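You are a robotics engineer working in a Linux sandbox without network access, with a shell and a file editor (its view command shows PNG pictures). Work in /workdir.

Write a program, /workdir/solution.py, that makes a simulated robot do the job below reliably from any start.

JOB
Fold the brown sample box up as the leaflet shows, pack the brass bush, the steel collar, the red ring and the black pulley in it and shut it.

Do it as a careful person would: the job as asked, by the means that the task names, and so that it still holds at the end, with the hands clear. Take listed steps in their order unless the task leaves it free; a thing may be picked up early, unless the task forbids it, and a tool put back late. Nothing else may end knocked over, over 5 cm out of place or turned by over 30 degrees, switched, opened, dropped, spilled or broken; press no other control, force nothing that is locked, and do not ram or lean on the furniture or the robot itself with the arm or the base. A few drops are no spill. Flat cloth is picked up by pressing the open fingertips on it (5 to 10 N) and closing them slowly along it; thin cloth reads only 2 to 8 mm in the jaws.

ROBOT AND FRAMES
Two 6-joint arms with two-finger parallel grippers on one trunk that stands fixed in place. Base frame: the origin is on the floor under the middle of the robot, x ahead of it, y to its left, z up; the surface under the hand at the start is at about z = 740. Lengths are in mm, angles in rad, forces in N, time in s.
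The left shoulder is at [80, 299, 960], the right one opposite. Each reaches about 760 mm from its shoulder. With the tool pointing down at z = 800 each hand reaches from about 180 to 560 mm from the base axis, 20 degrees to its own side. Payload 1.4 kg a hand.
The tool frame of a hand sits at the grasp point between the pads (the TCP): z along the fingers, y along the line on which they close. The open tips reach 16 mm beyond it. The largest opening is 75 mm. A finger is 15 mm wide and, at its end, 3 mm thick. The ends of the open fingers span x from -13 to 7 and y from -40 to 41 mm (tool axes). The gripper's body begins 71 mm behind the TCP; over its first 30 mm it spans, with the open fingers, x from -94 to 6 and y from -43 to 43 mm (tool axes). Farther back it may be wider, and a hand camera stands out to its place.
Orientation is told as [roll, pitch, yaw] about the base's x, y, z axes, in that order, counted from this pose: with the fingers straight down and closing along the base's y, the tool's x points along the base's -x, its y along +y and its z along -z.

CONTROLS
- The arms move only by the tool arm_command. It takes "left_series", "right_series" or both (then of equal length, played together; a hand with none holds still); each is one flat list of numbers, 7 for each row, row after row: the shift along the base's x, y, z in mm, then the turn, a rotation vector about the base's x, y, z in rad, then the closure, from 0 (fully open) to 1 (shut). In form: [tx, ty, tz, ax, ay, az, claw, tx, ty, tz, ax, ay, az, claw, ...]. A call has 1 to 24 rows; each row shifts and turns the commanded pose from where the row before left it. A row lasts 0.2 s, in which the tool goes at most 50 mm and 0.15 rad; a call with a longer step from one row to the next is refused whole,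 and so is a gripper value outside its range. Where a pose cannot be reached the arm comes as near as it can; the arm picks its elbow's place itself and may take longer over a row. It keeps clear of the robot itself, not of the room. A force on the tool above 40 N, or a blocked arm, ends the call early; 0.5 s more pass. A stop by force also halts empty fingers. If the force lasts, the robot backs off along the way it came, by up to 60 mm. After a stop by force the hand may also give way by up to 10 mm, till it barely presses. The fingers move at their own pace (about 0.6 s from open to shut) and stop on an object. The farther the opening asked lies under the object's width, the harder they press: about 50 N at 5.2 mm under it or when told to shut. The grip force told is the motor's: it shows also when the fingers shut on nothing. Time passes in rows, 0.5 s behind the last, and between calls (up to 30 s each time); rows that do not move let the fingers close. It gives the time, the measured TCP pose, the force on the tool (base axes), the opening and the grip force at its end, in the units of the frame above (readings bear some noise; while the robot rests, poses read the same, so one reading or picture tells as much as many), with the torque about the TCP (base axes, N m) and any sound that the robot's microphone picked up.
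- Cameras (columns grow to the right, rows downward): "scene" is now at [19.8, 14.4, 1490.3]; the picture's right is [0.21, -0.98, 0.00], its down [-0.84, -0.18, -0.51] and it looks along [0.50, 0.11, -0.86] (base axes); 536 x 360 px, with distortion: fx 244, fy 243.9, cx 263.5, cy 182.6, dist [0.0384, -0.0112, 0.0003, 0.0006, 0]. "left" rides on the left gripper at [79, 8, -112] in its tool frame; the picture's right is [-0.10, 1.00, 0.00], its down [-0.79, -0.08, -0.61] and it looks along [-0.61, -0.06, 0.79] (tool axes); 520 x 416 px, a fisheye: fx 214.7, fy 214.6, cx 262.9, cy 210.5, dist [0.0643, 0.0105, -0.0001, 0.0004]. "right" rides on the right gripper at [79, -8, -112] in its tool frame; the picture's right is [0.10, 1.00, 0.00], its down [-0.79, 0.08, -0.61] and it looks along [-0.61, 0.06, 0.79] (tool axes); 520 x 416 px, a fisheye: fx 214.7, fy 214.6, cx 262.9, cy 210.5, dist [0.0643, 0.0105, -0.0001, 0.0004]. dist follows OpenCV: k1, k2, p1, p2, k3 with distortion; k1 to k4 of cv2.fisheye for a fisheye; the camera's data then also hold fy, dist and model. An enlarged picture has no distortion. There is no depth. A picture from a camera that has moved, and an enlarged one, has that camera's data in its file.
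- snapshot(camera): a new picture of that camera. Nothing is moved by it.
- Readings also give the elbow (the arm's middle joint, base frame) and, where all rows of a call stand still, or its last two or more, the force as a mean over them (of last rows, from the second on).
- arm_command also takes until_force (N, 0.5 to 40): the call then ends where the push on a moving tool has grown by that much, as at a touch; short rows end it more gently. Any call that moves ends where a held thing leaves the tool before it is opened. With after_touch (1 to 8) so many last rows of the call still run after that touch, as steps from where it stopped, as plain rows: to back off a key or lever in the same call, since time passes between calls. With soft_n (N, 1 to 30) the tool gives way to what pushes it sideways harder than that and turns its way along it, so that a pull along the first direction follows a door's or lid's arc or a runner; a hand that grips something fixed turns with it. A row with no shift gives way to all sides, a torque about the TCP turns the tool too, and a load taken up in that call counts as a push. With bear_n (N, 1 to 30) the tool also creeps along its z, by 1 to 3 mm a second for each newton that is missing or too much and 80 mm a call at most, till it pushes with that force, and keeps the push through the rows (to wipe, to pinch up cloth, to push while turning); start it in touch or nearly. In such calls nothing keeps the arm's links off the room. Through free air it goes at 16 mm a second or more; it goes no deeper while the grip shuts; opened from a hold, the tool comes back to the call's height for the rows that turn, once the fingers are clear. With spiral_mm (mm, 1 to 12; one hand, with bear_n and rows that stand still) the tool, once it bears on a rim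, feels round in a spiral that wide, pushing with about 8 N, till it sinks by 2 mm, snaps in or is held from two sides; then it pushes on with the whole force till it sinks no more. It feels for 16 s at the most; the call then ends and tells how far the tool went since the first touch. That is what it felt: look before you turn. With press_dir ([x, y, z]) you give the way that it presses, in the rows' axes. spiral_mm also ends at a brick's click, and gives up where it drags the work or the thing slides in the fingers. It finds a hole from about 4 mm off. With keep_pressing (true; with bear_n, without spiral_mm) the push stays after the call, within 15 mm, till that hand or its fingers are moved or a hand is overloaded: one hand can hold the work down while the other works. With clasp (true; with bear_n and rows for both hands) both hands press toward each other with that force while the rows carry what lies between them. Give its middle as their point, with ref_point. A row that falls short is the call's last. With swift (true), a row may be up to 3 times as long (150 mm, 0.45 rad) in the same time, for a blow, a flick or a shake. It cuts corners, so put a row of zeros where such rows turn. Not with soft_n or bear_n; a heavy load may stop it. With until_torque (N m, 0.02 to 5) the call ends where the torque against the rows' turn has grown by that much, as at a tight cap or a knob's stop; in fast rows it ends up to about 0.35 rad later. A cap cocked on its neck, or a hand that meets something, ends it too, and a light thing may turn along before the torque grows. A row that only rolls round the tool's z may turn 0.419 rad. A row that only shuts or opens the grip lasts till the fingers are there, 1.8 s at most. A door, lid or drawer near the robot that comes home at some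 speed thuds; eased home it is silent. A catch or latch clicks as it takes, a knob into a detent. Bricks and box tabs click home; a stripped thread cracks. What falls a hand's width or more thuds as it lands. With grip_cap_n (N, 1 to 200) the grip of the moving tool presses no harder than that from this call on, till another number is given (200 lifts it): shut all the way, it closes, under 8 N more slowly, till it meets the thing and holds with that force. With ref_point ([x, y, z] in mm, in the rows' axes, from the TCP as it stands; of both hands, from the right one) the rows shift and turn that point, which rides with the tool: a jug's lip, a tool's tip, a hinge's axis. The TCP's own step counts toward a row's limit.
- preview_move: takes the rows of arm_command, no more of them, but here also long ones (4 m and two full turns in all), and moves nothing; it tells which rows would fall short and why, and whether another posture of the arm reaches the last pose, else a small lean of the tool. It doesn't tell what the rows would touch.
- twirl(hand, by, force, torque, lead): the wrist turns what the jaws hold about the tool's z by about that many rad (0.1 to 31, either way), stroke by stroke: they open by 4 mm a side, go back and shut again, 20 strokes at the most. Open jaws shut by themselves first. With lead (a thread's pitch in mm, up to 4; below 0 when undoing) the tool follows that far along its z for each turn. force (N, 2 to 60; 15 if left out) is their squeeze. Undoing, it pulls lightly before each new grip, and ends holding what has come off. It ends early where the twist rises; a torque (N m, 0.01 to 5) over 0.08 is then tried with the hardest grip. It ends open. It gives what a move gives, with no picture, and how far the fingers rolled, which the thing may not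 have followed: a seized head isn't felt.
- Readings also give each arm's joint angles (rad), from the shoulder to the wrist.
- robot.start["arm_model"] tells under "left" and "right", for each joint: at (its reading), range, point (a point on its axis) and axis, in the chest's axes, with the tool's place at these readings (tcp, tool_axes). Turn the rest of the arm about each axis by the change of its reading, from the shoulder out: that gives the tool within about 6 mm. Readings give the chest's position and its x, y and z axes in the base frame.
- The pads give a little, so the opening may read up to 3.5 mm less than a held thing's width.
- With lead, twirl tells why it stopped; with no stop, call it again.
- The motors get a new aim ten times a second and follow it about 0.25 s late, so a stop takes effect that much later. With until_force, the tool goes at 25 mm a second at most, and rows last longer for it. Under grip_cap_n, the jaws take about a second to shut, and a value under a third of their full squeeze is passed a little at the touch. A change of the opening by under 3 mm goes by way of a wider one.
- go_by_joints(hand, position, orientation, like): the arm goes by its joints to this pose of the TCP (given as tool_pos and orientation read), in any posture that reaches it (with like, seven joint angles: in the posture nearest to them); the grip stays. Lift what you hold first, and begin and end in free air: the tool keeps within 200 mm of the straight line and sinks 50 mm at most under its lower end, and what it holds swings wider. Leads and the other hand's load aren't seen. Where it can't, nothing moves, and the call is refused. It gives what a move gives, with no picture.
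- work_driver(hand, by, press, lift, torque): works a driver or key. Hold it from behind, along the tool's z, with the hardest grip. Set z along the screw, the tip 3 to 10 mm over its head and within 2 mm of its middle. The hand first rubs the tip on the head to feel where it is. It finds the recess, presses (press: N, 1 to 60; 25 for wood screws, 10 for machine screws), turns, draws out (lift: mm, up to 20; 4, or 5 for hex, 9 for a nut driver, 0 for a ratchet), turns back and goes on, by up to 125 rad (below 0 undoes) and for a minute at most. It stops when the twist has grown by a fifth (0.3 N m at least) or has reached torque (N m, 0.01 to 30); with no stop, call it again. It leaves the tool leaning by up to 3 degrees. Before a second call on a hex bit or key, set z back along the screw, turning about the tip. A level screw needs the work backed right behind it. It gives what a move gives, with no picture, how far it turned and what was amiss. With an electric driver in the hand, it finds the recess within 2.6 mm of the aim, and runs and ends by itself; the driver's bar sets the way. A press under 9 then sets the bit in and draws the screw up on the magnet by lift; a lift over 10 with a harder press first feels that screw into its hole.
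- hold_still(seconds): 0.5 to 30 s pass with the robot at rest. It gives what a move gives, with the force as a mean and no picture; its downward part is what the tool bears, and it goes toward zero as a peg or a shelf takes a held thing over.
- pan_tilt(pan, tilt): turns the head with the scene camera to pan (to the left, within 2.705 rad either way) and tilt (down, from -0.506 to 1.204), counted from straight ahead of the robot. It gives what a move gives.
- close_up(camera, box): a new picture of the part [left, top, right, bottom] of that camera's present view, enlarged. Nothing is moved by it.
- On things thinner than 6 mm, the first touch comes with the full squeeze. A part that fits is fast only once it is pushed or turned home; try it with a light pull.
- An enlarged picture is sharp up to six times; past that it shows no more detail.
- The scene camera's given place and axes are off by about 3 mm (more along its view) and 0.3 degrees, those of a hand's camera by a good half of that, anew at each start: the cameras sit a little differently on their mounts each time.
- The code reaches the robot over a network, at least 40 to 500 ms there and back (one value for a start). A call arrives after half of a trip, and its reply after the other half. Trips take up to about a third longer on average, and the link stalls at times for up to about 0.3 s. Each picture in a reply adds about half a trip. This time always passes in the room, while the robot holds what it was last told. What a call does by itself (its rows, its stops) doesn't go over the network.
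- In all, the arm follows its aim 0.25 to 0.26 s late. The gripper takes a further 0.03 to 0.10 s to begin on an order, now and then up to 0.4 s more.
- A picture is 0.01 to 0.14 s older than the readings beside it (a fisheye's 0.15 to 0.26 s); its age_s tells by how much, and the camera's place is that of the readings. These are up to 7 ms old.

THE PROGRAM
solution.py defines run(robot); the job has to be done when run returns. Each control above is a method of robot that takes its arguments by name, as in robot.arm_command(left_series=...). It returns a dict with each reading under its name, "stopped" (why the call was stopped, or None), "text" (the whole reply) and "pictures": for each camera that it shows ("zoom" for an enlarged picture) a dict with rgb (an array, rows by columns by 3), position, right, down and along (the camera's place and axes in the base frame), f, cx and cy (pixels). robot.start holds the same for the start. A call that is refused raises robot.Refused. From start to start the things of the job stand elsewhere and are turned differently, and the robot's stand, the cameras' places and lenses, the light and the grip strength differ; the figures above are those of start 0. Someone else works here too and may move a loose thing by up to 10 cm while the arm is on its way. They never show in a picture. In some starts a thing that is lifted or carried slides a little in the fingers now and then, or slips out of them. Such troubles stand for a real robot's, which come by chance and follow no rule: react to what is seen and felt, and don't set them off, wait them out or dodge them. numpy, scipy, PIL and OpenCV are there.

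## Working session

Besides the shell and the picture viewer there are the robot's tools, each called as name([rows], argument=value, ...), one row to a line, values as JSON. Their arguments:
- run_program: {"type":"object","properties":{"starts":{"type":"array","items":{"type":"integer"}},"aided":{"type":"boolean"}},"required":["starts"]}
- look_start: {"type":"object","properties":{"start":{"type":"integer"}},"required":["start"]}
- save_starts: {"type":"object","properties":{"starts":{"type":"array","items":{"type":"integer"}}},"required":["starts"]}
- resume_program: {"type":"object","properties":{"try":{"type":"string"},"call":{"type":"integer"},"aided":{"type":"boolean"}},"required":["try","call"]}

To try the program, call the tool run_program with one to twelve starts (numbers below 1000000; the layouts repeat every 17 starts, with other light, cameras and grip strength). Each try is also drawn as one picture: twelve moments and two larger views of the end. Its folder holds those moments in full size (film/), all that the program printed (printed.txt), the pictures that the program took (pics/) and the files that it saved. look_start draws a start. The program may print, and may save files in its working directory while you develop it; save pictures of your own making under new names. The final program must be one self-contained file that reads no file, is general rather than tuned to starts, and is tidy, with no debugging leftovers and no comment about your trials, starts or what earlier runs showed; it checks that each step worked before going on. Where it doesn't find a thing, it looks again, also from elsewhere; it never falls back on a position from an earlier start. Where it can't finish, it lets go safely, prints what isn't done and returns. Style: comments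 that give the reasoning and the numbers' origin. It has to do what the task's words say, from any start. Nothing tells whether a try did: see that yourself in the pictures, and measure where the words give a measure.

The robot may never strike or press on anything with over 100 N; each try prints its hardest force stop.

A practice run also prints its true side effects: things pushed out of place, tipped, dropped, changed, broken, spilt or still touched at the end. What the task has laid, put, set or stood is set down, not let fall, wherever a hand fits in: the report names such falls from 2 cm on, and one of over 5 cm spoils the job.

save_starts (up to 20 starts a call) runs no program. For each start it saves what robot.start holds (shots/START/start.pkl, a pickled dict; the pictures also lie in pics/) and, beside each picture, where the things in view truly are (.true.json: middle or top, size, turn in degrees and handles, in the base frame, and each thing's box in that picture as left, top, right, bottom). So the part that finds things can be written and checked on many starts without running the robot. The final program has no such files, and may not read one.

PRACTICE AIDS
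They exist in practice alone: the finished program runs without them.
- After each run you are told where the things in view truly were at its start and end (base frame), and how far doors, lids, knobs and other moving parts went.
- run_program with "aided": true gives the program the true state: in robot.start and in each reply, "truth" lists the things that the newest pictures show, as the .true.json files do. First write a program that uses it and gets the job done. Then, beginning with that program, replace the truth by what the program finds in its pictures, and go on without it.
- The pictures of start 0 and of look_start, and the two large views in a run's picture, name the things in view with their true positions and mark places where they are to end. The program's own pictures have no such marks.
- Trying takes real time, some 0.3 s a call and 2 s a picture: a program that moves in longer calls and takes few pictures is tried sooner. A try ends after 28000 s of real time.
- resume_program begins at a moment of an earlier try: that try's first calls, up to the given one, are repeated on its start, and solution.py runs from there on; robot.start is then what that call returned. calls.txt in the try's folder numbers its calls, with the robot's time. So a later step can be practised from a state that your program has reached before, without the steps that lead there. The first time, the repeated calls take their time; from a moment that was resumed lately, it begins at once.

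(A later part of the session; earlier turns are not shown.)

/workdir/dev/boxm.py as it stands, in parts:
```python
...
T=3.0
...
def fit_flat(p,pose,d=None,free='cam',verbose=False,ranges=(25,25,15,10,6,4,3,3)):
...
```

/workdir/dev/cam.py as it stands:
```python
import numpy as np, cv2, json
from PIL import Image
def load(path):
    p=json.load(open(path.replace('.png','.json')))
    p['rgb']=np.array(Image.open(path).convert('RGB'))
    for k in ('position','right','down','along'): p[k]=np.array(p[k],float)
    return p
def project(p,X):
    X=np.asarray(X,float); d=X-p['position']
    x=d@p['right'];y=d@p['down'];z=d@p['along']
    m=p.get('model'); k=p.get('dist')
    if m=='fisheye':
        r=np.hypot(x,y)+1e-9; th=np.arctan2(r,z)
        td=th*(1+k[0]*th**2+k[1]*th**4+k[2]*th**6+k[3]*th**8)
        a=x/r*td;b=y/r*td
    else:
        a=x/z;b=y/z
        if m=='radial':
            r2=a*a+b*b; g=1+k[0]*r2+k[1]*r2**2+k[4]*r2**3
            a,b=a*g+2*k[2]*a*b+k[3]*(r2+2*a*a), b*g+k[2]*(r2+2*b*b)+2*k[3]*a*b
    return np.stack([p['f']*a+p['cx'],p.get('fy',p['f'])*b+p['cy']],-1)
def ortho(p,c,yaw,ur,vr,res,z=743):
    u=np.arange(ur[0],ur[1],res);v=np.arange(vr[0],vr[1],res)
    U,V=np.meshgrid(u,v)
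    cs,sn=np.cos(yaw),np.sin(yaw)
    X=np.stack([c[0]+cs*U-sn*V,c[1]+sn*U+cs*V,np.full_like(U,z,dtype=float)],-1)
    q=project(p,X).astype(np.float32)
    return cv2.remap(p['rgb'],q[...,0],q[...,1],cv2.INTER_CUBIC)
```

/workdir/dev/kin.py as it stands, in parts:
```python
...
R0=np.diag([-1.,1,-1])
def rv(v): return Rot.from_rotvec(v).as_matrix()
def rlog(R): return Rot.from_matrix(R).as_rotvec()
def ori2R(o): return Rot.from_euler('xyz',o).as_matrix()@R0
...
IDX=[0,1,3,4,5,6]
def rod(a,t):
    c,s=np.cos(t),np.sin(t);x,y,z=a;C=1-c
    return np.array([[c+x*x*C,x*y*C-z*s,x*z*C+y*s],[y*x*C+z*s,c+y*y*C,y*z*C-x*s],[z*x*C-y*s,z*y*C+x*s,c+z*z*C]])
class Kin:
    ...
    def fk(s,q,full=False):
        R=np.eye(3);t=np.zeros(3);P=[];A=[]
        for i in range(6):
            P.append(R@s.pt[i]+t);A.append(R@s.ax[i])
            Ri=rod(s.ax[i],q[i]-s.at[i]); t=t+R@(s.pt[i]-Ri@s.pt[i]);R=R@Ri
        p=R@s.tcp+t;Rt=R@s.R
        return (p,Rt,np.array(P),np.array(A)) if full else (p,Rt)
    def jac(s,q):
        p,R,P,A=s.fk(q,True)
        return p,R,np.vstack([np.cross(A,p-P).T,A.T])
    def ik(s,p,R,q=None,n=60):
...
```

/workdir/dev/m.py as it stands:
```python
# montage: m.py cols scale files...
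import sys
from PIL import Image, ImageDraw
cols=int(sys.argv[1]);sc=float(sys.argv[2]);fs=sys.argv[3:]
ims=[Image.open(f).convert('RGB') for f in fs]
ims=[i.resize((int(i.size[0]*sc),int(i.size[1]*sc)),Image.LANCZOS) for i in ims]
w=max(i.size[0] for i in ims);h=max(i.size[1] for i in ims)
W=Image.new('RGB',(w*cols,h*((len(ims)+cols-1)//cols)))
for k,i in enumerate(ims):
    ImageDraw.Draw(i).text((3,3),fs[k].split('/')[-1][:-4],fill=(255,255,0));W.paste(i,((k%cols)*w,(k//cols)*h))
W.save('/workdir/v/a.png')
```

```bash
cd /workdir
cat > dev/cal1.py <<'E'
import sys;sys.path.insert(0,'dev')
from cam import *
from boxm import *
from kin import *
import pickle
from scipy.optimize import least_squares
np.set_printoptions(precision=2,suppress=True,linewidth=170)
for st in (0,10):
    s,D=pickle.load(open(f'runs/005_start{st}/cal.pkl','rb'))
    b={t['name']:t for t in s['truth']}['brown sample box'];pose=[*b['centre'][:2],np.radians(b['yaw'])]
    for hand in ('left','right'):
        k=Kin(s['arm_model'][hand],np.array(s['chest position']))
        M=[]
        for h,cmd,r,p in D:
            if h!=hand: continue
            _,d,n,rr=fit_flat(p,pose,ranges=(40,40,25,25,15,10,6,4,3,3))
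            if n<80 or rr>.45: print('bad',n,rr);continue
            tip=np.array(r[h+'_tool_pos']);dt=d[:3]+(rv(d[3:])-np.eye(3))@(tip-p['position'])
            q=np.array(r[h+'_joint angles'])[IDX]
            M.append((q,np.r_[dt,d[3:]],ori2R(r[h+'_orientation']),n,rr,cmd))
        def design(m,mode):
            q=m[0];p,R,J=k.jac(q);_,_,P,A=k.fk(q,True)
            cols=[J]
            Rm=np.zeros((6,6));Rm[:3,:3]=R;Rm[3:,3:]=R;cols.append(Rm)
            # world yaw/shift (box pose rounding)
            W=np.zeros((6,3));W[0,0]=W[1,1]=1;W[:3,2]=np.cross([0,0,1],p-[*pose[:2],0]);W[5,2]=1;cols.append(W)
            pr=[.05]*6+[2]*3+[.004]*3+[.4,.4,.005]
            if mode>0:
                ms=[(P[2]+P[1])/2,(P[3]+P[2])/2,P[4],P[5]+R[:,2]*50];w=[1.5,1.0,.4,1.]
                tau=np.zeros(6)
                for j in range(6):
                    for i,(c,ww) in enumerate(zip(ms,w)):
                        if j<=[1,2,3,5][i]: tau[j]+=A[j]@np.cross(c-P[j],[0,0,-9.81*ww])/1000
                cols.append(J*tau);pr+=[.02]*6
            if mode>1: cols.append(J*np.sin(q));cols.append(J*np.cos(q));pr+=[.02]*12
            if mode>2:
                cols.append(J*np.sign(k.ik(*m[5],q)[0]-q));pr+=[.01]*6
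            return np.hstack(cols),np.array(pr)
        Wt=np.array([1,1,1,200,200,200])
        y=np.concatenate([m[1]*Wt for m in M])
        print(st,hand,len(M),'raw rms',np.sqrt((y.reshape(-1,6)**2).mean(0)))
        for mode in range(4):
            A=np.vstack([design(m,mode)[0]*Wt[:,None] for m in M]);pr=design(M[0],mode)[1]
            x=np.linalg.solve(A.T@A+np.diag(.5/pr)**2,A.T@y);r=(y-A@x).reshape(-1,6)
            print('  mode',mode,'rms',np.sqrt((r**2).mean(0)),'q',np.degrees(x[:6]),'t',x[6:9],np.degrees(x[9:12]),np.degrees(x[15:21]),np.degrees(x[33:]))
E
python3 dev/cal1.py
```

```text
0 left 22 raw rms [ 1.95  7.95  7.58  7.58 14.75  4.63]
  mode 0 rms [1.42 2.21 1.23 0.56 0.52 0.39] q [-0.91  1.46 -2.08  5.49 -0.09 -1.41] t [ 0.29 -0.88  2.08] [-0.18 -0.02  0.02] [] []
  mode 1 rms [1.18 2.25 0.72 0.54 0.99 0.41] q [-0.89  2.44 -2.67  5.28 -0.09 -1.44] t [ 0.37 -0.75  2.44] [-0.09 -0.04  0.02] [ 0.   -0.08  0.01  0.82  0.32 -0.  ] []
  mode 2 rms [0.84 0.98 0.9  0.54 1.04 0.97] q [ 0.73  4.05 -3.88  4.77  0.14 -0.61] t [ 0.29 -1.34  0.02] [-0.08 -0.07  0.02] [ 0.    0.14 -0.17  1.94  0.36 -0.  ] []
  mode 3 rms [0.86 0.93 0.88 0.48 1.05 0.94] q [ 0.46  4.08 -3.86  4.77 -0.48 -0.52] t [ 0.34 -1.33 -0.39] [-0.09 -0.08  0.02] [ 0.    0.16 -0.18  1.95  0.36 -0.  ] [-0.05 -0.02  0.01  0.03 -0.01 -0.05]
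0 right 22 raw rms [2.31 3.03 3.57 8.93 3.62 4.12]
  mode 0 rms [0.81 0.92 0.68 0.46 0.51 0.59] q [ 0.36  0.37 -0.26  1.02  1.94 -1.74] t [-1.61  0.47  0.22] [ 0.04  0.   -0.02] [] []
  mode 1 rms [0.67 0.86 0.55 0.48 0.4  0.58] q [ 0.36 -0.72  0.39  0.84  1.93 -1.74] t [-1.76  0.44  2.08] [ 0.06  0.01 -0.02] [ 0.    0.07 -0.09  0.38 -0.09  0.  ] []
  mode 2 rms [0.56 0.62 0.59 0.36 0.3  0.42] q [ 1.06  0.19 -0.14  0.07  1.4  -1.88] t [-2.11  0.43  0.74] [ 0.04 -0.06 -0.02] [ 0.    0.08 -0.19  1.    0.62  0.  ] []
  mode 3 rms [0.49 0.56 0.58 0.37 0.32 0.33] q [ 1.46  0.2   0.11  0.    1.71 -1.94] t [-2.02  0.53  0.48] [ 0.04 -0.06 -0.02] [ 0.    0.1  -0.25  1.    0.72 -0.  ] [-0.05 -0.01  0.   -0.02 -0.   -0.03]
10 left 22 raw rms [1.82 4.08 2.68 2.17 2.47 4.99]
  mode 0 rms [0.89 1.14 0.96 0.92 0.6  0.63] q [-0.92  0.21  0.33  0.39 -1.14 -1.99] t [-0.29  0.51 -0.06] [-0.18  0.02  0.01] [] []
  mode 1 rms [0.7  1.07 0.88 0.72 0.57 0.63] q [-0.98 -0.67  0.05  0.45 -1.23 -2.1 ] t [-0.45  0.48  1.77] [-0.19  0.03  0.01] [0.   0.07 0.06 0.56 0.32 0.  ] []
  mode 2 rms [0.67 0.71 0.87 0.73 0.52 0.65] q [-0.31 -0.07 -0.3   0.39 -3.15 -1.7 ] t [-0.39  0.23  1.61] [-0.19  0.03  0.01] [ 0.   -0.02  0.15  0.51  0.28  0.  ] []
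  mode 3 rms [0.63 0.72 0.77 0.69 0.56 0.64] q [-0.37  0.13 -0.69  0.08 -3.01 -1.63] t [-0.39 -0.05  1.5 ] [-0.09  0.03  0.01] [ 0.   -0.01  0.17  0.23  0.31  0.  ] [-0.01  0.05 -0.03  0.08  0.03 -0.05]
10 right 22 raw rms [ 6.44 16.11  6.63 12.22  7.32  5.18]
  mode 0 rms [0.98 1.05 1.12 0.98 0.85 0.66] q [-1.44  0.76 -0.16  3.69  0.54  1.7 ] t [ 1.37  0.97 -2.21] [-0.16 -0.    0.  ] [] []
  mode 1 rms [0.9  0.99 1.03 0.84 0.58 0.63] q [-1.41  1.04 -0.86  3.74  0.44  1.71] t [1.12 0.58 0.07] [-0.03 -0.14  0.01] [ 0.   -0.03  0.06  0.77  0.54  0.  ] []
  mode 2 rms [0.68 0.67 0.9  0.88 0.59 0.64] q [ 0.01  0.37 -2.17  2.89  0.97  1.48] t [ 0.54  0.95 -0.51] [-0.08 -0.16 -0.  ] [ 0.    0.15  0.15  0.5  -0.05  0.  ] []
  mode 3 rms [0.67 0.65 0.9  0.85 0.58 0.63] q [-0.04  0.49 -2.09  2.86  1.04  1.41] t [ 0.3   0.74 -0.6 ] [-0.03 -0.21  0.  ] [0.   0.14 0.17 0.63 0.08 0.  ] [-0.    0.03  0.14  0.14  0.05 -0.06]
```

```bash
cd /workdir; cat > dev/t1.py <<'E'
import sys;sys.path.insert(0,'dev')
from kin import *
import pickle
np.set_printoptions(precision=1,suppress=True,linewidth=170)
for st,hands in ((0,('left','right')),(10,('left',))):
    s,D=pickle.load(open(f'runs/005_start{st}/cal.pkl','rb'))
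    for hand in hands:
        k=Kin(s['arm_model'][hand],np.array(s['chest position']));ql=None;E=[];S=[];FF=[]
        for h,cmd,r,p in D:
            if h!=hand: continue
            q=np.array(r[h+'_joint angles'])[IDX]
            qr=k.ik(np.array(r[h+'_tool_pos']),ori2R(r[h+'_orientation']),q)[0]
            qc=k.ik(*cmd,q)[0]
            if ql is not None: E.append((qc-qr)*1000);S.append(np.sign(q-ql))
            ql=q
        E=np.array(E);S=np.array(S)
        print(st,hand);print((E*S).T)
E
python3 dev/t1.py
```

```text
0 left
[[ 3.2  1.4  2.8 -2.1 -1.4  5.   0.3  4.   1.8 -2.   3.6  6.3  2.8  0.2  5.8 -2.6  0.3 -1.1  1.4  1.9  1.7]
 [ 5.2 12.9  7.6  4.5  0.5  5.4  1.7  8.6 -6.9  5.9  2.4  0.5  7.8 -9.6  7.9 -6.9  3.4  6.7  2.2  2.8 10.4]
 [-0.3  8.3  4.   2.5 -3.8  6.2  1.5  0.7  0.8  7.6 -5.6 -6.  11.2  6.9 10.   6.7 -3.2 -2.7  6.5 -1.3 10.8]
 [ 1.5  7.3 -5.6 -0.6  3.5 13.8  0.2 -4.7 -6.7 -0.8  2.5  4.2 11.9  7.  -7.9 13.2 -2.6 -3.7  2.8  1.4 11.4]
 [ 7.4  4.3  0.8  4.7  1.   0.9  2.9  4.3  2.5  2.5  4.2  3.6  9.4 -2.3  1.4  1.1  6.1 -8.4  3.   3.3 -1.8]
 [ 6.4  1.5  3.1 10.1  4.2  7.4  7.9  4.7  0.1  4.4  9.3  3.  -1.   6.1 -0.6  2.9 12.2  5.  -4.5  4.1  8.1]]
0 right
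[[ 2.   1.7  1.3 -5.4 -1.   1.8 -2.5  4.2 -1.   5.2  3.5  1.1  1.9  0.1  1.6  2.9  4.6  1.7  3.6  1.6  2.1]
 [ 3.9  7.4  5.6 -2.8  9.1  2.3  6.3 12.2 17.5  5.2 13.   2.9 10.1  3.2  9.8  5.1  9.   3.4  1.7 16.1  2.9]
 [-2.3  4.1  7.4  0.   1.  10.2 10.6  8.5 21.2  1.9 12.9  0.   6.5  1.6  6.2  3.9  1.4 -2.2 -1.1 16.4  3.4]
 [ 7.3  6.7  6.5  6.8  3.8  6.9 16.4 -2.2 12.2  6.3  7.3  6.8 -1.7  4.1  1.1  1.2 -7.5 -0.9  2.8  8.3  8.6]
 [ 0.8  2.2 -1.2  3.1  1.7 -4.5 -4.6  7.2  5.9 -0.4  0.7 -4.2  3.9 -0.6  4.1  5.2  3.1  3.7  5.7  2.6  0.4]
 [-1.1  2.4  0.1 11.7 -2.9  8.1 12.5 -1.2 17.2 12.2 -1.3 -0.3  5.6  7.4 -2.  -0.4  3.3  6.9  5.9  4.4 -2.2]]
10 left
[[   1.8    2.8    2.1   93.3   69.9  -95.3   84.3   94.6 -143.5  -30.1  -59.7   86.7  -92.2 -131.7  -83.6   53.7   79.4  -82.6  119.8  -19.3  131.3]
 [   3.5    3.3    2.3   53.   -14.1   94.4   18.     7.6  -13.1  -28.8 -135.    35.7   56.1   33.2  -95.5  -37.   -16.2   96.3   -5.9  -42.1   53.2]
 [   1.6    6.4    3.7   59.1  -21.4   21.8   13.7    2.1  -10.7  -69.7 -173.7   29.3   36.1   33.1 -125.    48.3  -23.3   95.1  -27.6  -68.6   74.5]
 [  -5.1    7.8    4.     1.4   39.8 -136.9   51.   -26.1 -100.2    5.2  -90.3  -28.3  -42.    40.5  -49.5  -29.3   33.    -0.   -82.    27.7   23.3]
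 [   3.     3.2    1.9   16.1   -5.8   15.4    3.2  -32.1   59.8   37.    60.8   89.7  -80.5   48.3  -75.7    4.5   43.9  -69.    50.   -24.1 -113.8]
 [   2.7    2.4   -0.4  -26.1  -10.9  -47.4  -28.1  -34.6  123.4  -32.1  -33.1   25.4   22.7  -86.6  -35.6  -15.1  -17.9  -30.3   56.8  -19.4  -68.4]]
```

```bash
cd /workdir; cat > dev/cal2.py <<'E'
import sys;sys.path.insert(0,'dev')
from cam import *
from boxm import *
from kin import *
import pickle
out={}
for st in (0,10):
    s,D=pickle.load(open(f'runs/005_start{st}/cal.pkl','rb'))
    b={t['name']:t for t in s['truth']}['brown sample box'];pose=[*b['centre'][:2],np.radians(b['yaw'])]
    for hand in ('left','right'):
        k=Kin(s['arm_model'][hand],np.array(s['chest position']));A=[];y=[];Wt=np.array([1,1,1,200,200,200])
        for h,cmd,r,p in D:
            if h!=hand: continue
            _,d,n,rr=fit_flat(p,pose,ranges=(40,40,25,25,15,10,6,4,3,3))
            tip=np.array(r[h+'_tool_pos']);dt=d[:3]+(rv(d[3:])-np.eye(3))@(tip-p['position'])
            _,R,J=k.jac(np.array(r[h+'_joint angles'])[IDX])
            Rm=np.zeros((6,6));Rm[:3,:3]=R;Rm[3:,3:]=R
            A.append(np.c_[J,Rm]*Wt[:,None]);y.append(np.r_[dt,d[3:]]*Wt)
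        A=np.vstack(A);y=np.concatenate(y);pr=np.array([.05]*6+[1.5]*3+[.004]*3)
        out[st,hand]=np.linalg.solve(A.T@A+np.diag(1/pr)**2,A.T@y)
pickle.dump(out,open('dev/cal.pkl','wb'));print(out)
E
python3 dev/cal2.py >/dev/null
cat > dev/mot.py <<'E'
import numpy as np, pickle, sys
from kin import *
from cam import project
HANDS=('left','right')
np.set_printoptions(precision=1,suppress=True,linewidth=170)
LOG=open('log.txt','w')
def log(*a): print(*a,file=LOG,flush=True)
TIP=np.array([0,0,16.])
SHORT={'right side':'s+','left side':'s-','right front ear':'fe+','left front ear':'fe-','right back ear':'be+','left back ear':'be-','front wall':'F','wall top':'T','inner wall':'I','back wall':'B','lid':'L','lid flap':'fl','right lid wing':'w+','left lid wing':'w-'}
class Bot:
    def __init__(s,robot,start=0):
        s.robot=robot;s.r=robot.start
        st=pickle.load(open(f'/workdir/shots/{start}/start.pkl','rb'));s.sc=st['pictures']['scene']
        s.kin={h:Kin(st['arm_model'][h],np.array(st['chest position'])) for h in HANDS}
        cal=pickle.load(open('/workdir/dev/cal.pkl','rb'));s.dq={h:cal[start,h][:6] for h in HANDS}
        s.cmd={h:s.read(h) for h in HANDS}
        s.claw={h:float(np.clip(1-s.r[h+'_grip_width']/75,0,1)) for h in HANDS}
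        s.n=0;s.rec=[];s.upd()
    def upd(s):
        T={t['name']:t for t in s.r.get('truth',[])};s.T=T
        if 'brown sample box' in T:
            b=T['brown sample box'];s.box=np.array([*b['centre'][:2],np.radians(b['yaw'])]);s.boxt=b
    def state(s):
        b=s.boxt
        return f"box {b['centre']} {b['yaw']} {b['tilt']} "+' '.join(f"{SHORT[n[17:]]}={t['now']:.0f}" for n,t in s.T.items() if 'now' in t and abs(t['now'])>.5)
    def B(s,u,v,z): return np.array([*s.box[:2],740.])+rod((0,0,1),s.box[2])@np.array([u,v,z],float)
    def toB(s,p): return rod((0,0,1),-s.box[2])@(p-[*s.box[:2],740.])
    def read(s,h): return np.array(s.r[h+'_tool_pos']),ori2R(s.r[h+'_orientation'])
    def q(s,h): return s.kin[h].ik(*s.read(h),np.array(s.r[h+'_joint angles'])[IDX])[0]
    def true(s,h,pt=TIP):
        p,R=s.kin[h].fk(s.q(h)+s.dq[h]);return p+R@pt,R
    def aim(s,h,X,R,pt=TIP):
        "reading that puts tool point pt truly at X"
        q,e=s.kin[h].ik(np.array(X,float)-R@pt,R,s.q(h))
        if e>1: log('  !! ik',h,round(e),q)
        return s.kin[h].fk(q-s.dq[h])
    def rows(s,h,way,step,turn):
        p,R=s.cmd[h];c=s.claw[h];out=[]
        for w in way:
            p1=p if w[0] is None else np.array(w[0],float);R1=R if w[1] is None else w[1];c=c if len(w)<3 or w[2] is None else w[2]
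            a=rlog(R1@R.T);n=int(max(1,np.ceil(np.linalg.norm(p1-p)/step),np.ceil(np.linalg.norm(a)/turn)))
            out+=[list((p1-p)/n)+list(a/n)+[c]]*n;p,R=p1,R1
        return out
    def go(s,step=40,turn=0.14,**kw):
        ser={h:s.rows(h,kw.pop(h),step,turn) for h in HANDS if h in kw}
        n=max(len(v) for v in ser.values())
        for h,v in ser.items(): v+=[[0]*6+[v[-1][6]]]*(n-len(v))
        for i in range(0,n,24):
            s.r=s.robot.arm_command(**{h+'_series':[float(x) for row in v[i:i+24] for x in row] for h,v in ser.items()},**kw);s.n+=1;s.upd()
            for h,v in ser.items():
                p,R=s.cmd[h]
                for row in v[i:i+24]: p=p+row[:3];R=rv(row[3:6])@R;s.claw[h]=row[6]
                s.cmd[h]=(p,R)
            extra=[l for l in s.r['text'].split('\n') if not l.startswith(('t:','left_','right_','chest','head','left joints','right joints','stops so far'))]
            if extra: log('   >',' | '.join(extra))
            for h in ser:
                if 'commanded pose is now the measured' in s.r['text'] or h+' hand out of reach' in s.r['text']: s.cmd[h]=s.read(h)
            s.rec.append((dict(s.cmd),{k:v for k,v in s.r.items() if k!='pictures'}))
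            if s.r['stopped']: return False
        return True
    def to(s,h,X,R,claw=None,pt=TIP,settle=0,tol=.8,**kw):
        p,Rr=s.aim(h,X,R,pt);s.go(**{h:[(p,Rr,claw)]},**kw)
        for _ in range(settle):
            pm,Rm=s.read(h);e=(p+Rr@pt)-(pm+Rm@pt)
            if np.linalg.norm(e)<tol: break
            s.go(**{h:[(s.cmd[h][0]+e,None)]})
    def shift(s,h,d,**kw): s.go(**{h:[(s.cmd[h][0]+d,None)]},**kw)
    def show(s,h,tag='',pt=TIP):
        p,R=s.read(h);pc,Rc=s.cmd[h];Rb=rod((0,0,1),-s.box[2])
        log(s.n,tag,h[0],'tip',s.toB(s.true(h,pt)[0]),'cmd-',Rb@(pc-p),'F',Rb@s.r[h+'_force'],'w',s.r[h+'_grip_width'],s.state())
    def zoom(s,X,half):
        p=s.sc;c=project(p,X);w=half*p['f']/np.linalg.norm(np.array(X)-p['position'])
        r=s.robot.close_up(camera='scene',box=[float(c[0]-w),float(c[1]-w*.67),float(c[0]+w),float(c[1]+w*.67)]);s.n+=1
        s.r['truth']=r.get('truth',[]);s.upd()
    def snap(s,h):
        r=s.robot.snapshot(camera=h);s.n+=1;s.r['truth']=r.get('truth',[]);s.upd()
    def dump(s): pickle.dump(s.rec,open('rec.pkl','wb'))
def tool(yaw,lean,toward):
    "tool turned by yaw (deg) from the default, then its body leant by lean (deg) toward base direction toward (deg)"
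    a=np.radians(toward);return rv(np.radians(lean)*np.array([-np.sin(a),np.cos(a),0]))@rv([0,0,np.radians(yaw)])@R0
E
cat > solution.py <<'E'
import numpy as np, os, sys, pickle
sys.path.insert(0,'/workdir/dev')
from mot import *
def run(robot):
    b=Bot(robot);B=b.B;y0=np.degrees(b.box[2])-180
    Ru=rod((0,0,1),b.box[2])
    b.to('left',[300,380,900],R0,1)
    Rh=tool(y0+20,30,y0-110)
    b.to('right',B(0,40,60),Rh,1);b.to('right',B(0,40,10),Rh,settle=2);b.show('right')
    b.shift('right',[0,0,-45],step=15);b.show('right')
    Rf=tool(y0-90,25,y0+180)
    b.to('left',B(150,-20,60),Rf,1);b.to('left',B(150,-20,10),Rf,settle=2);b.show('left')
    b.shift('left',[0,0,-16],step=15);b.show('left')
    b.zoom(B(60,0,30),200);b.snap('left')
    for i in range(5):
        b.shift('left',Ru@[-7,0,0]);b.show('left')
    b.snap('left')
    for i in range(10):
        b.shift('left',Ru@[-i*.6,0,5]);b.show('left')
        if i in (3,6): b.snap('left')
    b.zoom(B(60,0,30),200);b.dump()
E
```

```text
(no output)
```

run_program(starts=[0], aided=true)

```text
start 0: the program ran to its end; ended at 30 s after 32 calls; force stops 1, the hardest at 40 N; side effects: none; picture: runs/006_start0/film.png
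truly, at the start (base frame, mm): brown sample box middle [463.0, 143.0, 741.0], turned 170.0 degrees; brass bush middle [308.0, 502.0, 750.0], turned 49.0 degrees; brown sample box inside top [463.0, 141.0, 743.0], turned 170.0 degrees; steel collar middle [524.0, -161.0, 748.0], turned 71.0 degrees; red ring middle [423.0, -233.0, 749.0], turned 56.0 degrees; black pulley middle [324.0, 431.0, 749.0], turned 2.0 degrees; brown sample box right lid wing middle [325.0, -35.0, 741.0], turned to 0.0 degrees (shut 90.0, open 0.0); brown sample box right front ear middle [367.0, 264.0, 741.0], turned to -0.0 degrees (shut 90.0, open 0.0); brown sample box right back ear middle [332.0, 64.0, 741.0], turned to 0.0 degrees (shut 90.0, open 0.0); brown sample box right side middle [349.0, 163.0, 741.0], turned to 0.0 degrees (shut 90.0, open 0.0); brown sample box lid middle [429.0, -50.0, 741.0], turned to 0.0 degrees (shut 90.0, open 0.0); brown sample box lid flap middle [413.0, -140.0, 741.0], turned to 0.0 degrees (shut 90.0, open 0.0); brown sample box wall top middle [485.0, 269.0, 741.0], turned to -0.0 degrees (shut 90.0, open 0.0); brown sample box front wall middle [480.0, 242.0, 741.0], turned to -0.0 degrees (shut 90.0, open 0.0); brown sample box inner wall middle [490.0, 296.0, 741.0], turned to 0.0 degrees (shut 90.0, open 0.0); brown sample box back wall middle [446.0, 44.0, 741.0], turned to -0.0 degrees (shut 90.0, open 0.0)
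truly, at the end (base frame, mm): brown sample box middle [477.0, 157.0, 742.0], turned 169.0 degrees; brass bush middle [308.0, 502.0, 750.0], turned 49.0 degrees; brown sample box inside top [477.0, 155.0, 743.0], turned 169.0 degrees; steel collar middle [524.0, -161.0, 748.0], turned 71.0 degrees; black pulley middle [324.0, 431.0, 749.0], turned 2.0 degrees; brown sample box back wall middle [459.0, 58.0, 742.0], turned to -0.0 degrees (shut 90.0, open 0.0); brown sample box right side middle [364.0, 178.0, 742.0], turned to -0.0 degrees (shut 90.0, open 0.0); brown sample box right front ear middle [383.0, 279.0, 742.0], turned to 0.0 degrees (shut 90.0, open 0.0); brown sample box right back ear middle [345.0, 80.0, 742.0], turned to 0.1 degrees (shut 90.0, open 0.0); brown sample box left side middle [591.0, 136.0, 742.0], turned to 0.1 degrees (shut 90.0, open 0.0); brown sample box left back ear middle [572.0, 37.0, 742.0], turned to 0.1 degrees (shut 90.0, open 0.0); brown sample box front wall middle [496.0, 256.0, 742.0], turned to 0.1 degrees (shut 90.0, open 0.0); brown sample box lid middle [441.0, -36.0, 742.0], turned to 0.0 degrees (shut 90.0, open 0.0); brown sample box wall top middle [501.0, 283.0, 742.0], turned to -0.0 degrees (shut 90.0, open 0.0); brown sample box inner wall middle [506.0, 309.0, 742.0], turned to -0.0 degrees (shut 90.0, open 0.0); brown sample box right lid wing middle [337.0, -19.0, 742.0], turned to 0.0 degrees (shut 90.0, open 0.0)
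truly, parts that move: brown sample box right lid wing turns from 90 (shut) to 0 (open) degrees: 0 at the start, 0 to 0 on the way, 0 at the end; brown sample box right front ear turns from 90 (shut) to 0 (open) degrees: -0 at the start, -0 to -0 on the way, 0 at the end; brown sample box right back ear turns from 90 (shut) to 0 (open) degrees: 0 at the start, 0 to 0.1 on the way, 0.1 at the end; brown sample box right side turns from 90 (shut) to 0 (open) degrees: 0 at the start, 0 to 0.1 on the way, -0 at the end; brown sample box lid turns from 90 (shut) to 0 (open) degrees: 0 at the start, 0 to 0 on the way, 0 at the end; brown sample box lid flap turns from 90 (shut) to 0 (open) degrees: 0 at the start, 0 to 0 on the way, 0 at the end; brown sample box wall top turns from 90 (shut) to 0 (open) degrees: -0 at the start, -0 to -0 on the way, -0 at the end; brown sample box front wall turns from 90 (shut) to 0 (open) degrees: -0 at the start, -0 to 0.2 on the way, 0.1 at the end
```

```bash
cd /workdir; cat > dev/last.sh <<'E'
#!/bin/bash
d=$(ls -d /workdir/runs/* | tail -1); echo $d; cat $d/log.txt | tail -n ${3:-200}
python3 /workdir/dev/m.py ${1:-3} ${2:-1} $(ls $d/pics/*.png | grep -v 000_ | tail -n ${4:-12})
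E
chmod +x dev/last.sh; dev/last.sh
```

```text
/workdir/runs/006_start0
5  r tip [-1.5 37.6 11.3] cmd- [-1.4  1.1 -1.7] F [ 0.3  0.9 -1.2] w 0.0 box [463.0, 143.0, 741.0] 170.0 0 
6  r tip [ 0.3 36.4  4. ] cmd- [  6.   16.9 -39.3] F [ 2.6  3.5 10.4] w 0.0 box [475.0, 157.0, 741.0] 170.0 0 
10  l tip [151.8 -20.9   8.2] cmd- [-1.7  0.5  1.1] F [ 0.6  1.4 -0.3] w 0.0 box [475.0, 157.0, 741.0] 170.0 0 
   > stopped in row 2 (left hand): the force on the tool passed its limit at 40 N (the readings are from after the stop); the commanded pose is now the measured one
11  l tip [146.4 -19.3   7.1] cmd- [0. 0. 0.] F [ 0.9 -0.9  0.4] w 0.0 box [475.0, 158.0, 742.0] 170.0 0 
14  l tip [143.9 -20.    4.5] cmd- [-4.1  0.6  2.5] F [ 1.5 -0.5  2.4] w 0.0 box [475.0, 158.0, 742.0] 170.0 0 
15  l tip [143.4 -20.7   4.5] cmd- [-10.1   1.2   2.7] F [4.8 1.6 5.1] w 0.0 box [475.0, 158.0, 742.0] 170.0 0 
16  l tip [143.1 -21.3   4. ] cmd- [-16.3   1.6   3.5] F [10.8  2.1 15.3] w 0.2 box [475.0, 158.0, 742.0] 170.0 0 
17  l tip [142.8 -22.3   3.6] cmd- [-22.5   2.5   4.1] F [12.4  3.5 19.4] w 0.4 box [475.0, 158.0, 742.0] 170.0 0 
18  l tip [142.6 -22.9   3.4] cmd- [-28.7   2.9   4.6] F [14.3  4.6 22.4] w 0.4 box [475.0, 158.0, 742.0] 170.0 0 
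20  l tip [142.5 -22.7   4.4] cmd- [-28.5   2.7   8.7] F [10.   2.1 13.5] w 0.4 box [475.0, 158.0, 742.0] 170.0 0 
21  l tip [127.1 -19.5  11.5] cmd- [-12.3   1.    6.2] F [ 0.7 -0.6  1.1] w 0.0 box [477.0, 157.0, 742.0] 169.0 0 
22  l tip [120.3 -17.2  15.9] cmd- [-7.1 -1.3  6.7] F [ 1.5 -0.1  0.4] w 0.0 box [477.0, 157.0, 742.0] 169.0 0 
23  l tip [116.4 -17.4  22.3] cmd- [-5.1 -1.2  5.7] F [-0.3  0.1 -0.4] w 0.0 box [477.0, 157.0, 742.0] 169.0 0 
25  l tip [114.1 -18.3  27.6] cmd- [-5.1 -0.4  5.7] F [-0.2  0.5 -1.7] w 0.0 box [477.0, 157.0, 742.0] 169.0 0 
26  l tip [110.5 -19.5  33.8] cmd- [-4.4  0.6  4.9] F [-0.   0.7 -0.7] w 0.0 box [477.0, 157.0, 742.0] 169.0 0 
27  l tip [108.  -19.8  38.4] cmd- [-5.5  0.8  5.6] F [ 0.6  0.  -2.6] w 0.0 box [477.0, 157.0, 742.0] 169.0 0 
29  l tip [102.5 -20.2  45.2] cmd- [-4.1  0.9  4.1] F [-1.5  0.6  0.4] w 0.0 box [477.0, 157.0, 742.0] 169.0 0 
30  l tip [ 99.4 -20.6  48.9] cmd- [-5.7  1.2  5.6] F [ 0.1  0.4 -0.4] w 0.0 box [477.0, 157.0, 742.0] 169.0 0 
31  l tip [ 93.3 -20.6  54.3] cmd- [-4.9  0.9  5.4] F [ 0.1  0.2 -0.7] w 0.0 box [477.0, 157.0, 742.0] 169.0 0 
```

View /workdir/v/a.png

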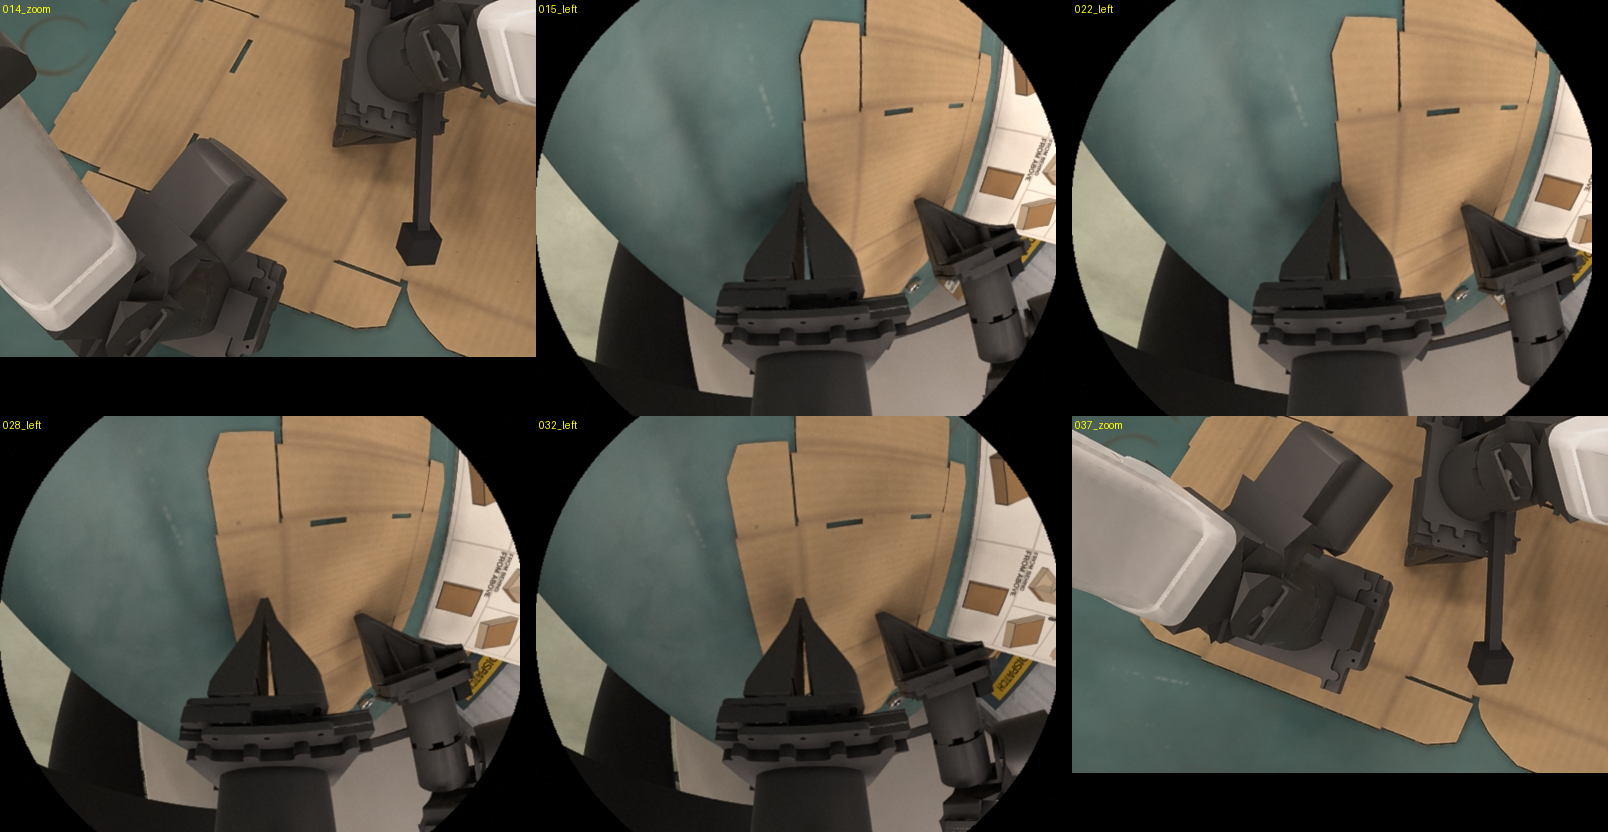

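```bash
cd /workdir; cat > dev/t2.py <<'E'
import sys;sys.path.insert(0,'dev')
from kin import *
import pickle
np.set_printoptions(precision=2,suppress=True,linewidth=170)
s=pickle.load(open('shots/0/start.pkl','rb'))
rec=pickle.load(open(sys.argv[1]+'/rec.pkl','rb'))
for h in ('left','right'):
    k=Kin(s['arm_model'][h],np.array(s['chest position']))
    for i,(cmd,r) in enumerate(rec):
        if np.linalg.norm(r[h+'_force'])<3.5 or (h=='right' and i%8!=5): continue
        q=k.ik(np.array(r[h+'_tool_pos']),ori2R(r[h+'_orientation']),np.array(r[h+'_joint angles'])[IDX])[0]
        qc=k.ik(*cmd[h],q)[0];J=k.jac(q)[2];J[:3]/=1000
        tau=-J.T@np.r_[r[h+'_force'],r[h+'_moment']]
        print(h[0],i,'dq',(qc-q)*1000,'tau',tau,'k',(tau/(qc-q)).round(0))
E
python3 dev/t2.py runs/006_start0
```

```text
l 12 dq [ -7.05  12.54 -12.43 -33.81   6.1   -5.12] tau [-0.66  0.57 -0.75 -0.35  0.15 -0.13] k [93. 45. 61. 10. 25. 25.]
l 13 dq [-12.41  23.29 -17.53 -61.49   7.96 -10.08] tau [-1.16  2.11 -1.31 -0.7  -0.05 -0.14] k [94. 91. 75. 11. -7. 14.]
l 14 dq [-16.23  34.53 -25.49 -84.56   9.84 -12.29] tau [-1.64  2.97 -1.   -0.65  0.05 -0.15] k [101.  86.  39.   8.   5.  12.]
l 15 dq [ -20.82   44.48  -27.14 -118.08   11.35  -17.29] tau [-2.09  3.44 -1.15 -0.9   0.18 -0.15] k [100.  77.  42.   8.  16.   9.]
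l 16 dq [ -20.67   22.84  -22.85 -105.73   12.48  -17.49] tau [-1.13  1.71 -1.42 -0.96  0.06 -0.14] k [55. 75. 62.  9.  5.  8.]
r 5 dq [-2.25 64.04  4.51 11.33 31.46 -4.63] tau [-0.18  4.84  1.88  0.02  0.72 -0.13] k [ 81.  76. 416.   1.  23.  28.]
```

```bash
cd /workdir
python3 - <<'E'
import re
s=open('dev/mot.py').read()
s=s.replace('''    def aim(s,h,X,R,pt=TIP):''','''    def aim(s,h,X,R,pt=TIP,F=None):''')
s=s.replace('''        return s.kin[h].fk(q-s.dq[h])
''','''        if F is not None:
            p,Rq,J=s.kin[h].jac(q);F=np.array(F,float);q=q+J.T@np.r_[F,np.cross(Rq@pt,F)]/1000/KP
        return s.kin[h].fk(q-s.dq[h])
    def path(s,h,W,pt=TIP,claw=None,**kw):
        "W: list of (X,R,F)"
        return s.go(**{h:[(*s.aim(h,X,R,pt,F),claw) for X,R,F in W]},**kw)
    def V(s,u,v,z): return rod((0,0,1),s.box[2])@np.array([u,v,z],float)
''')
s=s.replace("TIP=np","KP=np.array([80,80,80,10,10,10.])\nTIP=np",1)
open('dev/mot.py','w').write(s)
E
cat > solution.py <<'E'
import numpy as np, os, sys, pickle
sys.path.insert(0,'/workdir/dev')
from mot import *
def run(robot):
    b=Bot(robot);B=b.B;V=b.V;y0=np.degrees(b.box[2])-180
    b.to('left',[300,380,900],R0,1)
    Rh=tool(y0+20,30,y0-110)
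    b.to('right',B(0,20,60),Rh,1);b.to('right',B(0,20,12),Rh,settle=2);b.show('right')
    b.path('right',[(B(0,20,5),Rh,[0,0,-2]),(B(0,20,5),Rh,[0,0,-15])],step=4);b.show('right')
    Rf=tool(y0-90,20,y0+180)
    b.to('left',B(150,0,60),Rf,1);b.to('left',B(150,0,12),Rf,settle=2);b.show('left')
    b.path('left',[(B(150,0,3),Rf,[0,0,-3])],step=3);b.show('left')
    for N in (5,10):
        b.path('left',[(B(150,0,2),Rf,[0,0,-2]),(B(142,0,2),Rf,V(-2,0,-2)),(B(142,0,2),Rf,V(-N,0,-1))],step=4);b.show('left')
        for a in np.radians([0,5,10,15,20,30,40,50,60]):
            c,s=np.cos(a),np.sin(a)
            b.path('left',[(B(91.5+50.5*c,0,2+49*s),Rf,V(-N*c-s,0,-N*s+c))],step=4);b.show('left',f'{np.degrees(a):.0f}')
            if abs(a-.35)<.02:b.snap('left')
        b.snap('right')
        b.to('left',B(150,0,60),Rf,1);b.show('left');b.to('left',B(150,0,12),Rf,settle=2)
    b.dump()
E
```

```text
(no output)
```

run_program(starts=[0], aided=true)

```text
start 0: the program ran to its end; ended at 60 s after 45 calls; force stops 0; side effects: sample box is still touched; picture: runs/007_start0/film.png
truly, at the start (base frame, mm): brown sample box middle [463.0, 143.0, 741.0], turned 170.0 degrees; brass bush middle [308.0, 502.0, 750.0], turned 49.0 degrees; brown sample box inside top [463.0, 141.0, 743.0], turned 170.0 degrees; steel collar middle [524.0, -161.0, 748.0], turned 71.0 degrees; red ring middle [423.0, -233.0, 749.0], turned 56.0 degrees; black pulley middle [324.0, 431.0, 749.0], turned 2.0 degrees; brown sample box right lid wing middle [325.0, -35.0, 741.0], turned to 0.0 degrees (shut 90.0, open 0.0); brown sample box right front ear middle [367.0, 264.0, 741.0], turned to -0.0 degrees (shut 90.0, open 0.0); brown sample box right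 back ear middle [332.0, 64.0, 741.0], turned to 0.0 degrees (shut 90.0, open 0.0); brown sample box right side middle [349.0, 163.0, 741.0], turned to 0.0 degrees (shut 90.0, open 0.0); brown sample box lid middle [429.0, -50.0, 741.0], turned to 0.0 degrees (shut 90.0, open 0.0); brown sample box lid flap middle [413.0, -140.0, 741.0], turned to 0.0 degrees (shut 90.0, open 0.0); brown sample box wall top middle [485.0, 269.0, 741.0], turned to -0.0 degrees (shut 90.0, open 0.0); brown sample box front wall middle [480.0, 242.0, 741.0], turned to -0.0 degrees (shut 90.0, open 0.0); brown sample box inner wall middle [490.0, 296.0, 741.0], turned to 0.0 degrees (shut 90.0, open 0.0); brown sample box back wall middle [446.0, 44.0, 741.0], turned to -0.0 degrees (shut 90.0, open 0.0)
truly, at the end (base frame, mm): brown sample box middle [463.0, 143.0, 741.0], turned 170.0 degrees; brass bush middle [308.0, 502.0, 750.0], turned 49.0 degrees; brown sample box inside top [463.0, 141.0, 743.0], turned 170.0 degrees; steel collar middle [524.0, -161.0, 748.0], turned 71.0 degrees; black pulley middle [324.0, 431.0, 749.0], turned 2.0 degrees; brown sample box right side middle [349.0, 163.0, 741.0], turned to 0.0 degrees (shut 90.0, open 0.0); brown sample box back wall middle [446.0, 44.0, 741.0], turned to 0.0 degrees (shut 90.0, open 0.0); brown sample box right front ear middle [367.0, 264.0, 742.0], turned to -0.0 degrees (shut 90.0, open 0.0); brown sample box right back ear middle [332.0, 64.0, 742.0], turned to 0.0 degrees (shut 90.0, open 0.0); brown sample box left side middle [577.0, 123.0, 742.0], turned to 0.0 degrees (shut 90.0, open 0.0); brown sample box front wall middle [480.0, 242.0, 741.0], turned to -0.0 degrees (shut 90.0, open 0.0); brown sample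 box left back ear middle [559.0, 24.0, 742.0], turned to 0.0 degrees (shut 90.0, open 0.0); brown sample box wall top middle [485.0, 269.0, 742.0], turned to -0.0 degrees (shut 90.0, open 0.0); brown sample box lid middle [429.0, -50.0, 742.0], turned to -0.0 degrees (shut 90.0, open 0.0); brown sample box left front ear middle [595.0, 224.0, 742.0], turned to -0.0 degrees (shut 90.0, open 0.0); brown sample box inner wall middle [490.0, 296.0, 742.0], turned to -0.0 degrees (shut 90.0, open 0.0)
truly, parts that move: brown sample box right lid wing turns from 90 (shut) to 0 (open) degrees: 0 at the start, 0 to 0 on the way, 0 at the end; brown sample box right front ear turns from 90 (shut) to 0 (open) degrees: -0 at the start, -0 to -0 on the way, -0 at the end; brown sample box right back ear turns from 90 (shut) to 0 (open) degrees: 0 at the start, 0 to 0 on the way, 0 at the end; brown sample box right side turns from 90 (shut) to 0 (open) degrees: 0 at the start, 0 to 0 on the way, 0 at the end; brown sample box lid turns from 90 (shut) to 0 (open) degrees: 0 at the start, 0 to 0 on the way, -0 at the end; brown sample box lid flap turns from 90 (shut) to 0 (open) degrees: 0 at the start, 0 to 0 on the way, 0 at the end; brown sample box wall top turns from 90 (shut) to 0 (open) degrees: -0 at the start, -0 to -0 on the way, -0 at the end; brown sample box front wall turns from 90 (shut) to 0 (open) degrees: -0 at the start, -0 to -0 on the way, -0 at the end
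```

```bash
cd /workdir; dev/last.sh 4 0.8
```

```text
/workdir/runs/007_start0
5  r tip [-1.4 18.1 12.6] cmd- [-1.3  0.7 -2.6] F [ 0.7  1.4 -1.1] w 0.0 box [463.0, 143.0, 741.0] 170.0 0 
7  r tip [ 2.2 24.1  1. ] cmd- [ 36.   62.3 -77.5] F [ 0.7 -0.4 13.8] w 0.0 box [463.0, 143.0, 741.0] 170.0 0 
11  l tip [150.8  -0.9  10.4] cmd- [0.4 0.9 0. ] F [-0.2 -0.2  0.1] w 0.0 box [463.0, 143.0, 741.0] 170.0 0 
12  l tip [154.   -0.8   3.1] cmd- [ 4.8 -0.7 -5.6] F [ 3.9 -1.2  6.3] w 0.0 box [463.0, 143.0, 741.0] 170.0 0 
13  l tip [109.3  12.5  17. ] cmd- [-1.1 -0.6  0.9] F [ 1.7 -0.8  1.1] w 0.0 box [463.0, 143.0, 741.0] 170.0 0 
14 0 l tip [104.2  13.   20.8] cmd- [-1.8 -0.5  1.9] F [ 0.1  0.  -0.3] w 0.0 box [463.0, 143.0, 741.0] 170.0 0 
15 5 l tip [104.2  13.4  23.3] cmd- [-1.1 -1.1  2.8] F [-0.6  1.  -1.3] w 0.0 box [463.0, 143.0, 741.0] 170.0 0 
16 10 l tip [105.   12.1  27.2] cmd- [-1.2  0.   2.3] F [ 0.4  0.2 -2. ] w 0.0 box [463.0, 143.0, 741.0] 170.0 0 
17 15 l tip [105.2  12.6  30.6] cmd- [-0.9 -0.8  1.9] F [ 1.  -0.  -0.5] w 0.0 box [463.0, 143.0, 741.0] 170.0 0 
18 20 l tip [105.7  11.7  33. ] cmd- [-0.9 -0.4  2.3] F [-0.2 -0.5 -0.8] w 0.0 box [463.0, 143.0, 741.0] 170.0 0 
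20 30 l tip [106.7  11.3  37.8] cmd- [-1.4 -1.   2.2] F [ 0.3 -0.7  0.3] w 0.0 box [463.0, 143.0, 741.0] 170.0 0 
21 40 l tip [106.9   9.1  41.3] cmd- [-1.3 -0.3  2.3] F [ 0.1 -0.7 -0.5] w 0.0 box [463.0, 143.0, 741.0] 170.0 0 
22 50 l tip [106.5   7.2  43.6] cmd- [-1.1  0.1  2. ] F [-0.3  0.4  0.2] w 0.0 box [463.0, 143.0, 741.0] 170.0 0 
23 60 l tip [105.    5.7  46. ] cmd- [-0.3 -0.2  0.5] F [-0.9  1.5 -1.6] w 0.0 box [463.0, 143.0, 741.0] 170.0 0 
25  l tip [150.4  -0.1  59.5] cmd- [-0.4  0.1  0.4] F [-1.4  0.7 -1.1] w 0.0 box [463.0, 143.0, 741.0] 170.0 0 
30  l tip [76.1 23.5 39. ] cmd- [-2.6 -1.1  1.7] F [-0.5 -0.4 -0.1] w 0.0 box [463.0, 143.0, 741.0] 170.0 0 
31 0 l tip [72.3 23.2 43.3] cmd- [-4.  -0.4  3. ] F [-0.3 -0.1  0.1] w 0.0 box [463.0, 143.0, 741.0] 170.0 0 
32 5 l tip [72.1 24.6 47.7] cmd- [-1.8 -2.1  0.7] F [-1.5  0.9 -1.6] w 0.0 box [463.0, 143.0, 741.0] 170.0 0 
33 10 l tip [74.  22.8 49.1] cmd- [-1.6 -0.8  0.9] F [-0.4 -0.1 -0.7] w 0.0 box [463.0, 143.0, 741.0] 170.0 0 
34 15 l tip [76.6 22.2 50.1] cmd- [-1.8 -0.9  1.2] F [ 1.1 -0.4  0.1] w 0.0 box [463.0, 143.0, 741.0] 170.0 0 
35 20 l tip [79.1 21.2 50.9] cmd- [-1.7 -0.7  1.1] F [ 0.1 -0.2 -0.7] w 0.0 box [463.0, 143.0, 741.0] 170.0 0 
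37 30 l tip [84.2 19.1 51.1] cmd- [-1.5 -0.8  1.3] F [ 1.4 -1.6 -0.2] w 0.0 box [463.0, 143.0, 741.0] 170.0 0 
38 40 l tip [90.3 17.  49.9] cmd- [-1.9 -1.4  1.1] F [-0.3  1.   0.8] w 0.0 box [463.0, 143.0, 741.0] 170.0 0 
39 50 l tip [96.5 12.8 46.7] cmd- [-2.  -0.3  1.6] F [ 0.1 -0.6 -0.1] w 0.0 box [463.0, 143.0, 741.0] 170.0 0 
40 60 l tip [100.5  10.8  46.1] cmd- [ 0.1 -1.8 -1.5] F [ 1.2 -1.3  0.6] w 0.0 box [463.0, 143.0, 741.0] 170.0 0 
42  l tip [150.3   2.2  58.2] cmd- [-0.3 -2.2  1.6] F [-1.3  0.3 -1.7] w 0.0 box [463.0, 143.0, 741.0] 170.0 0 
```

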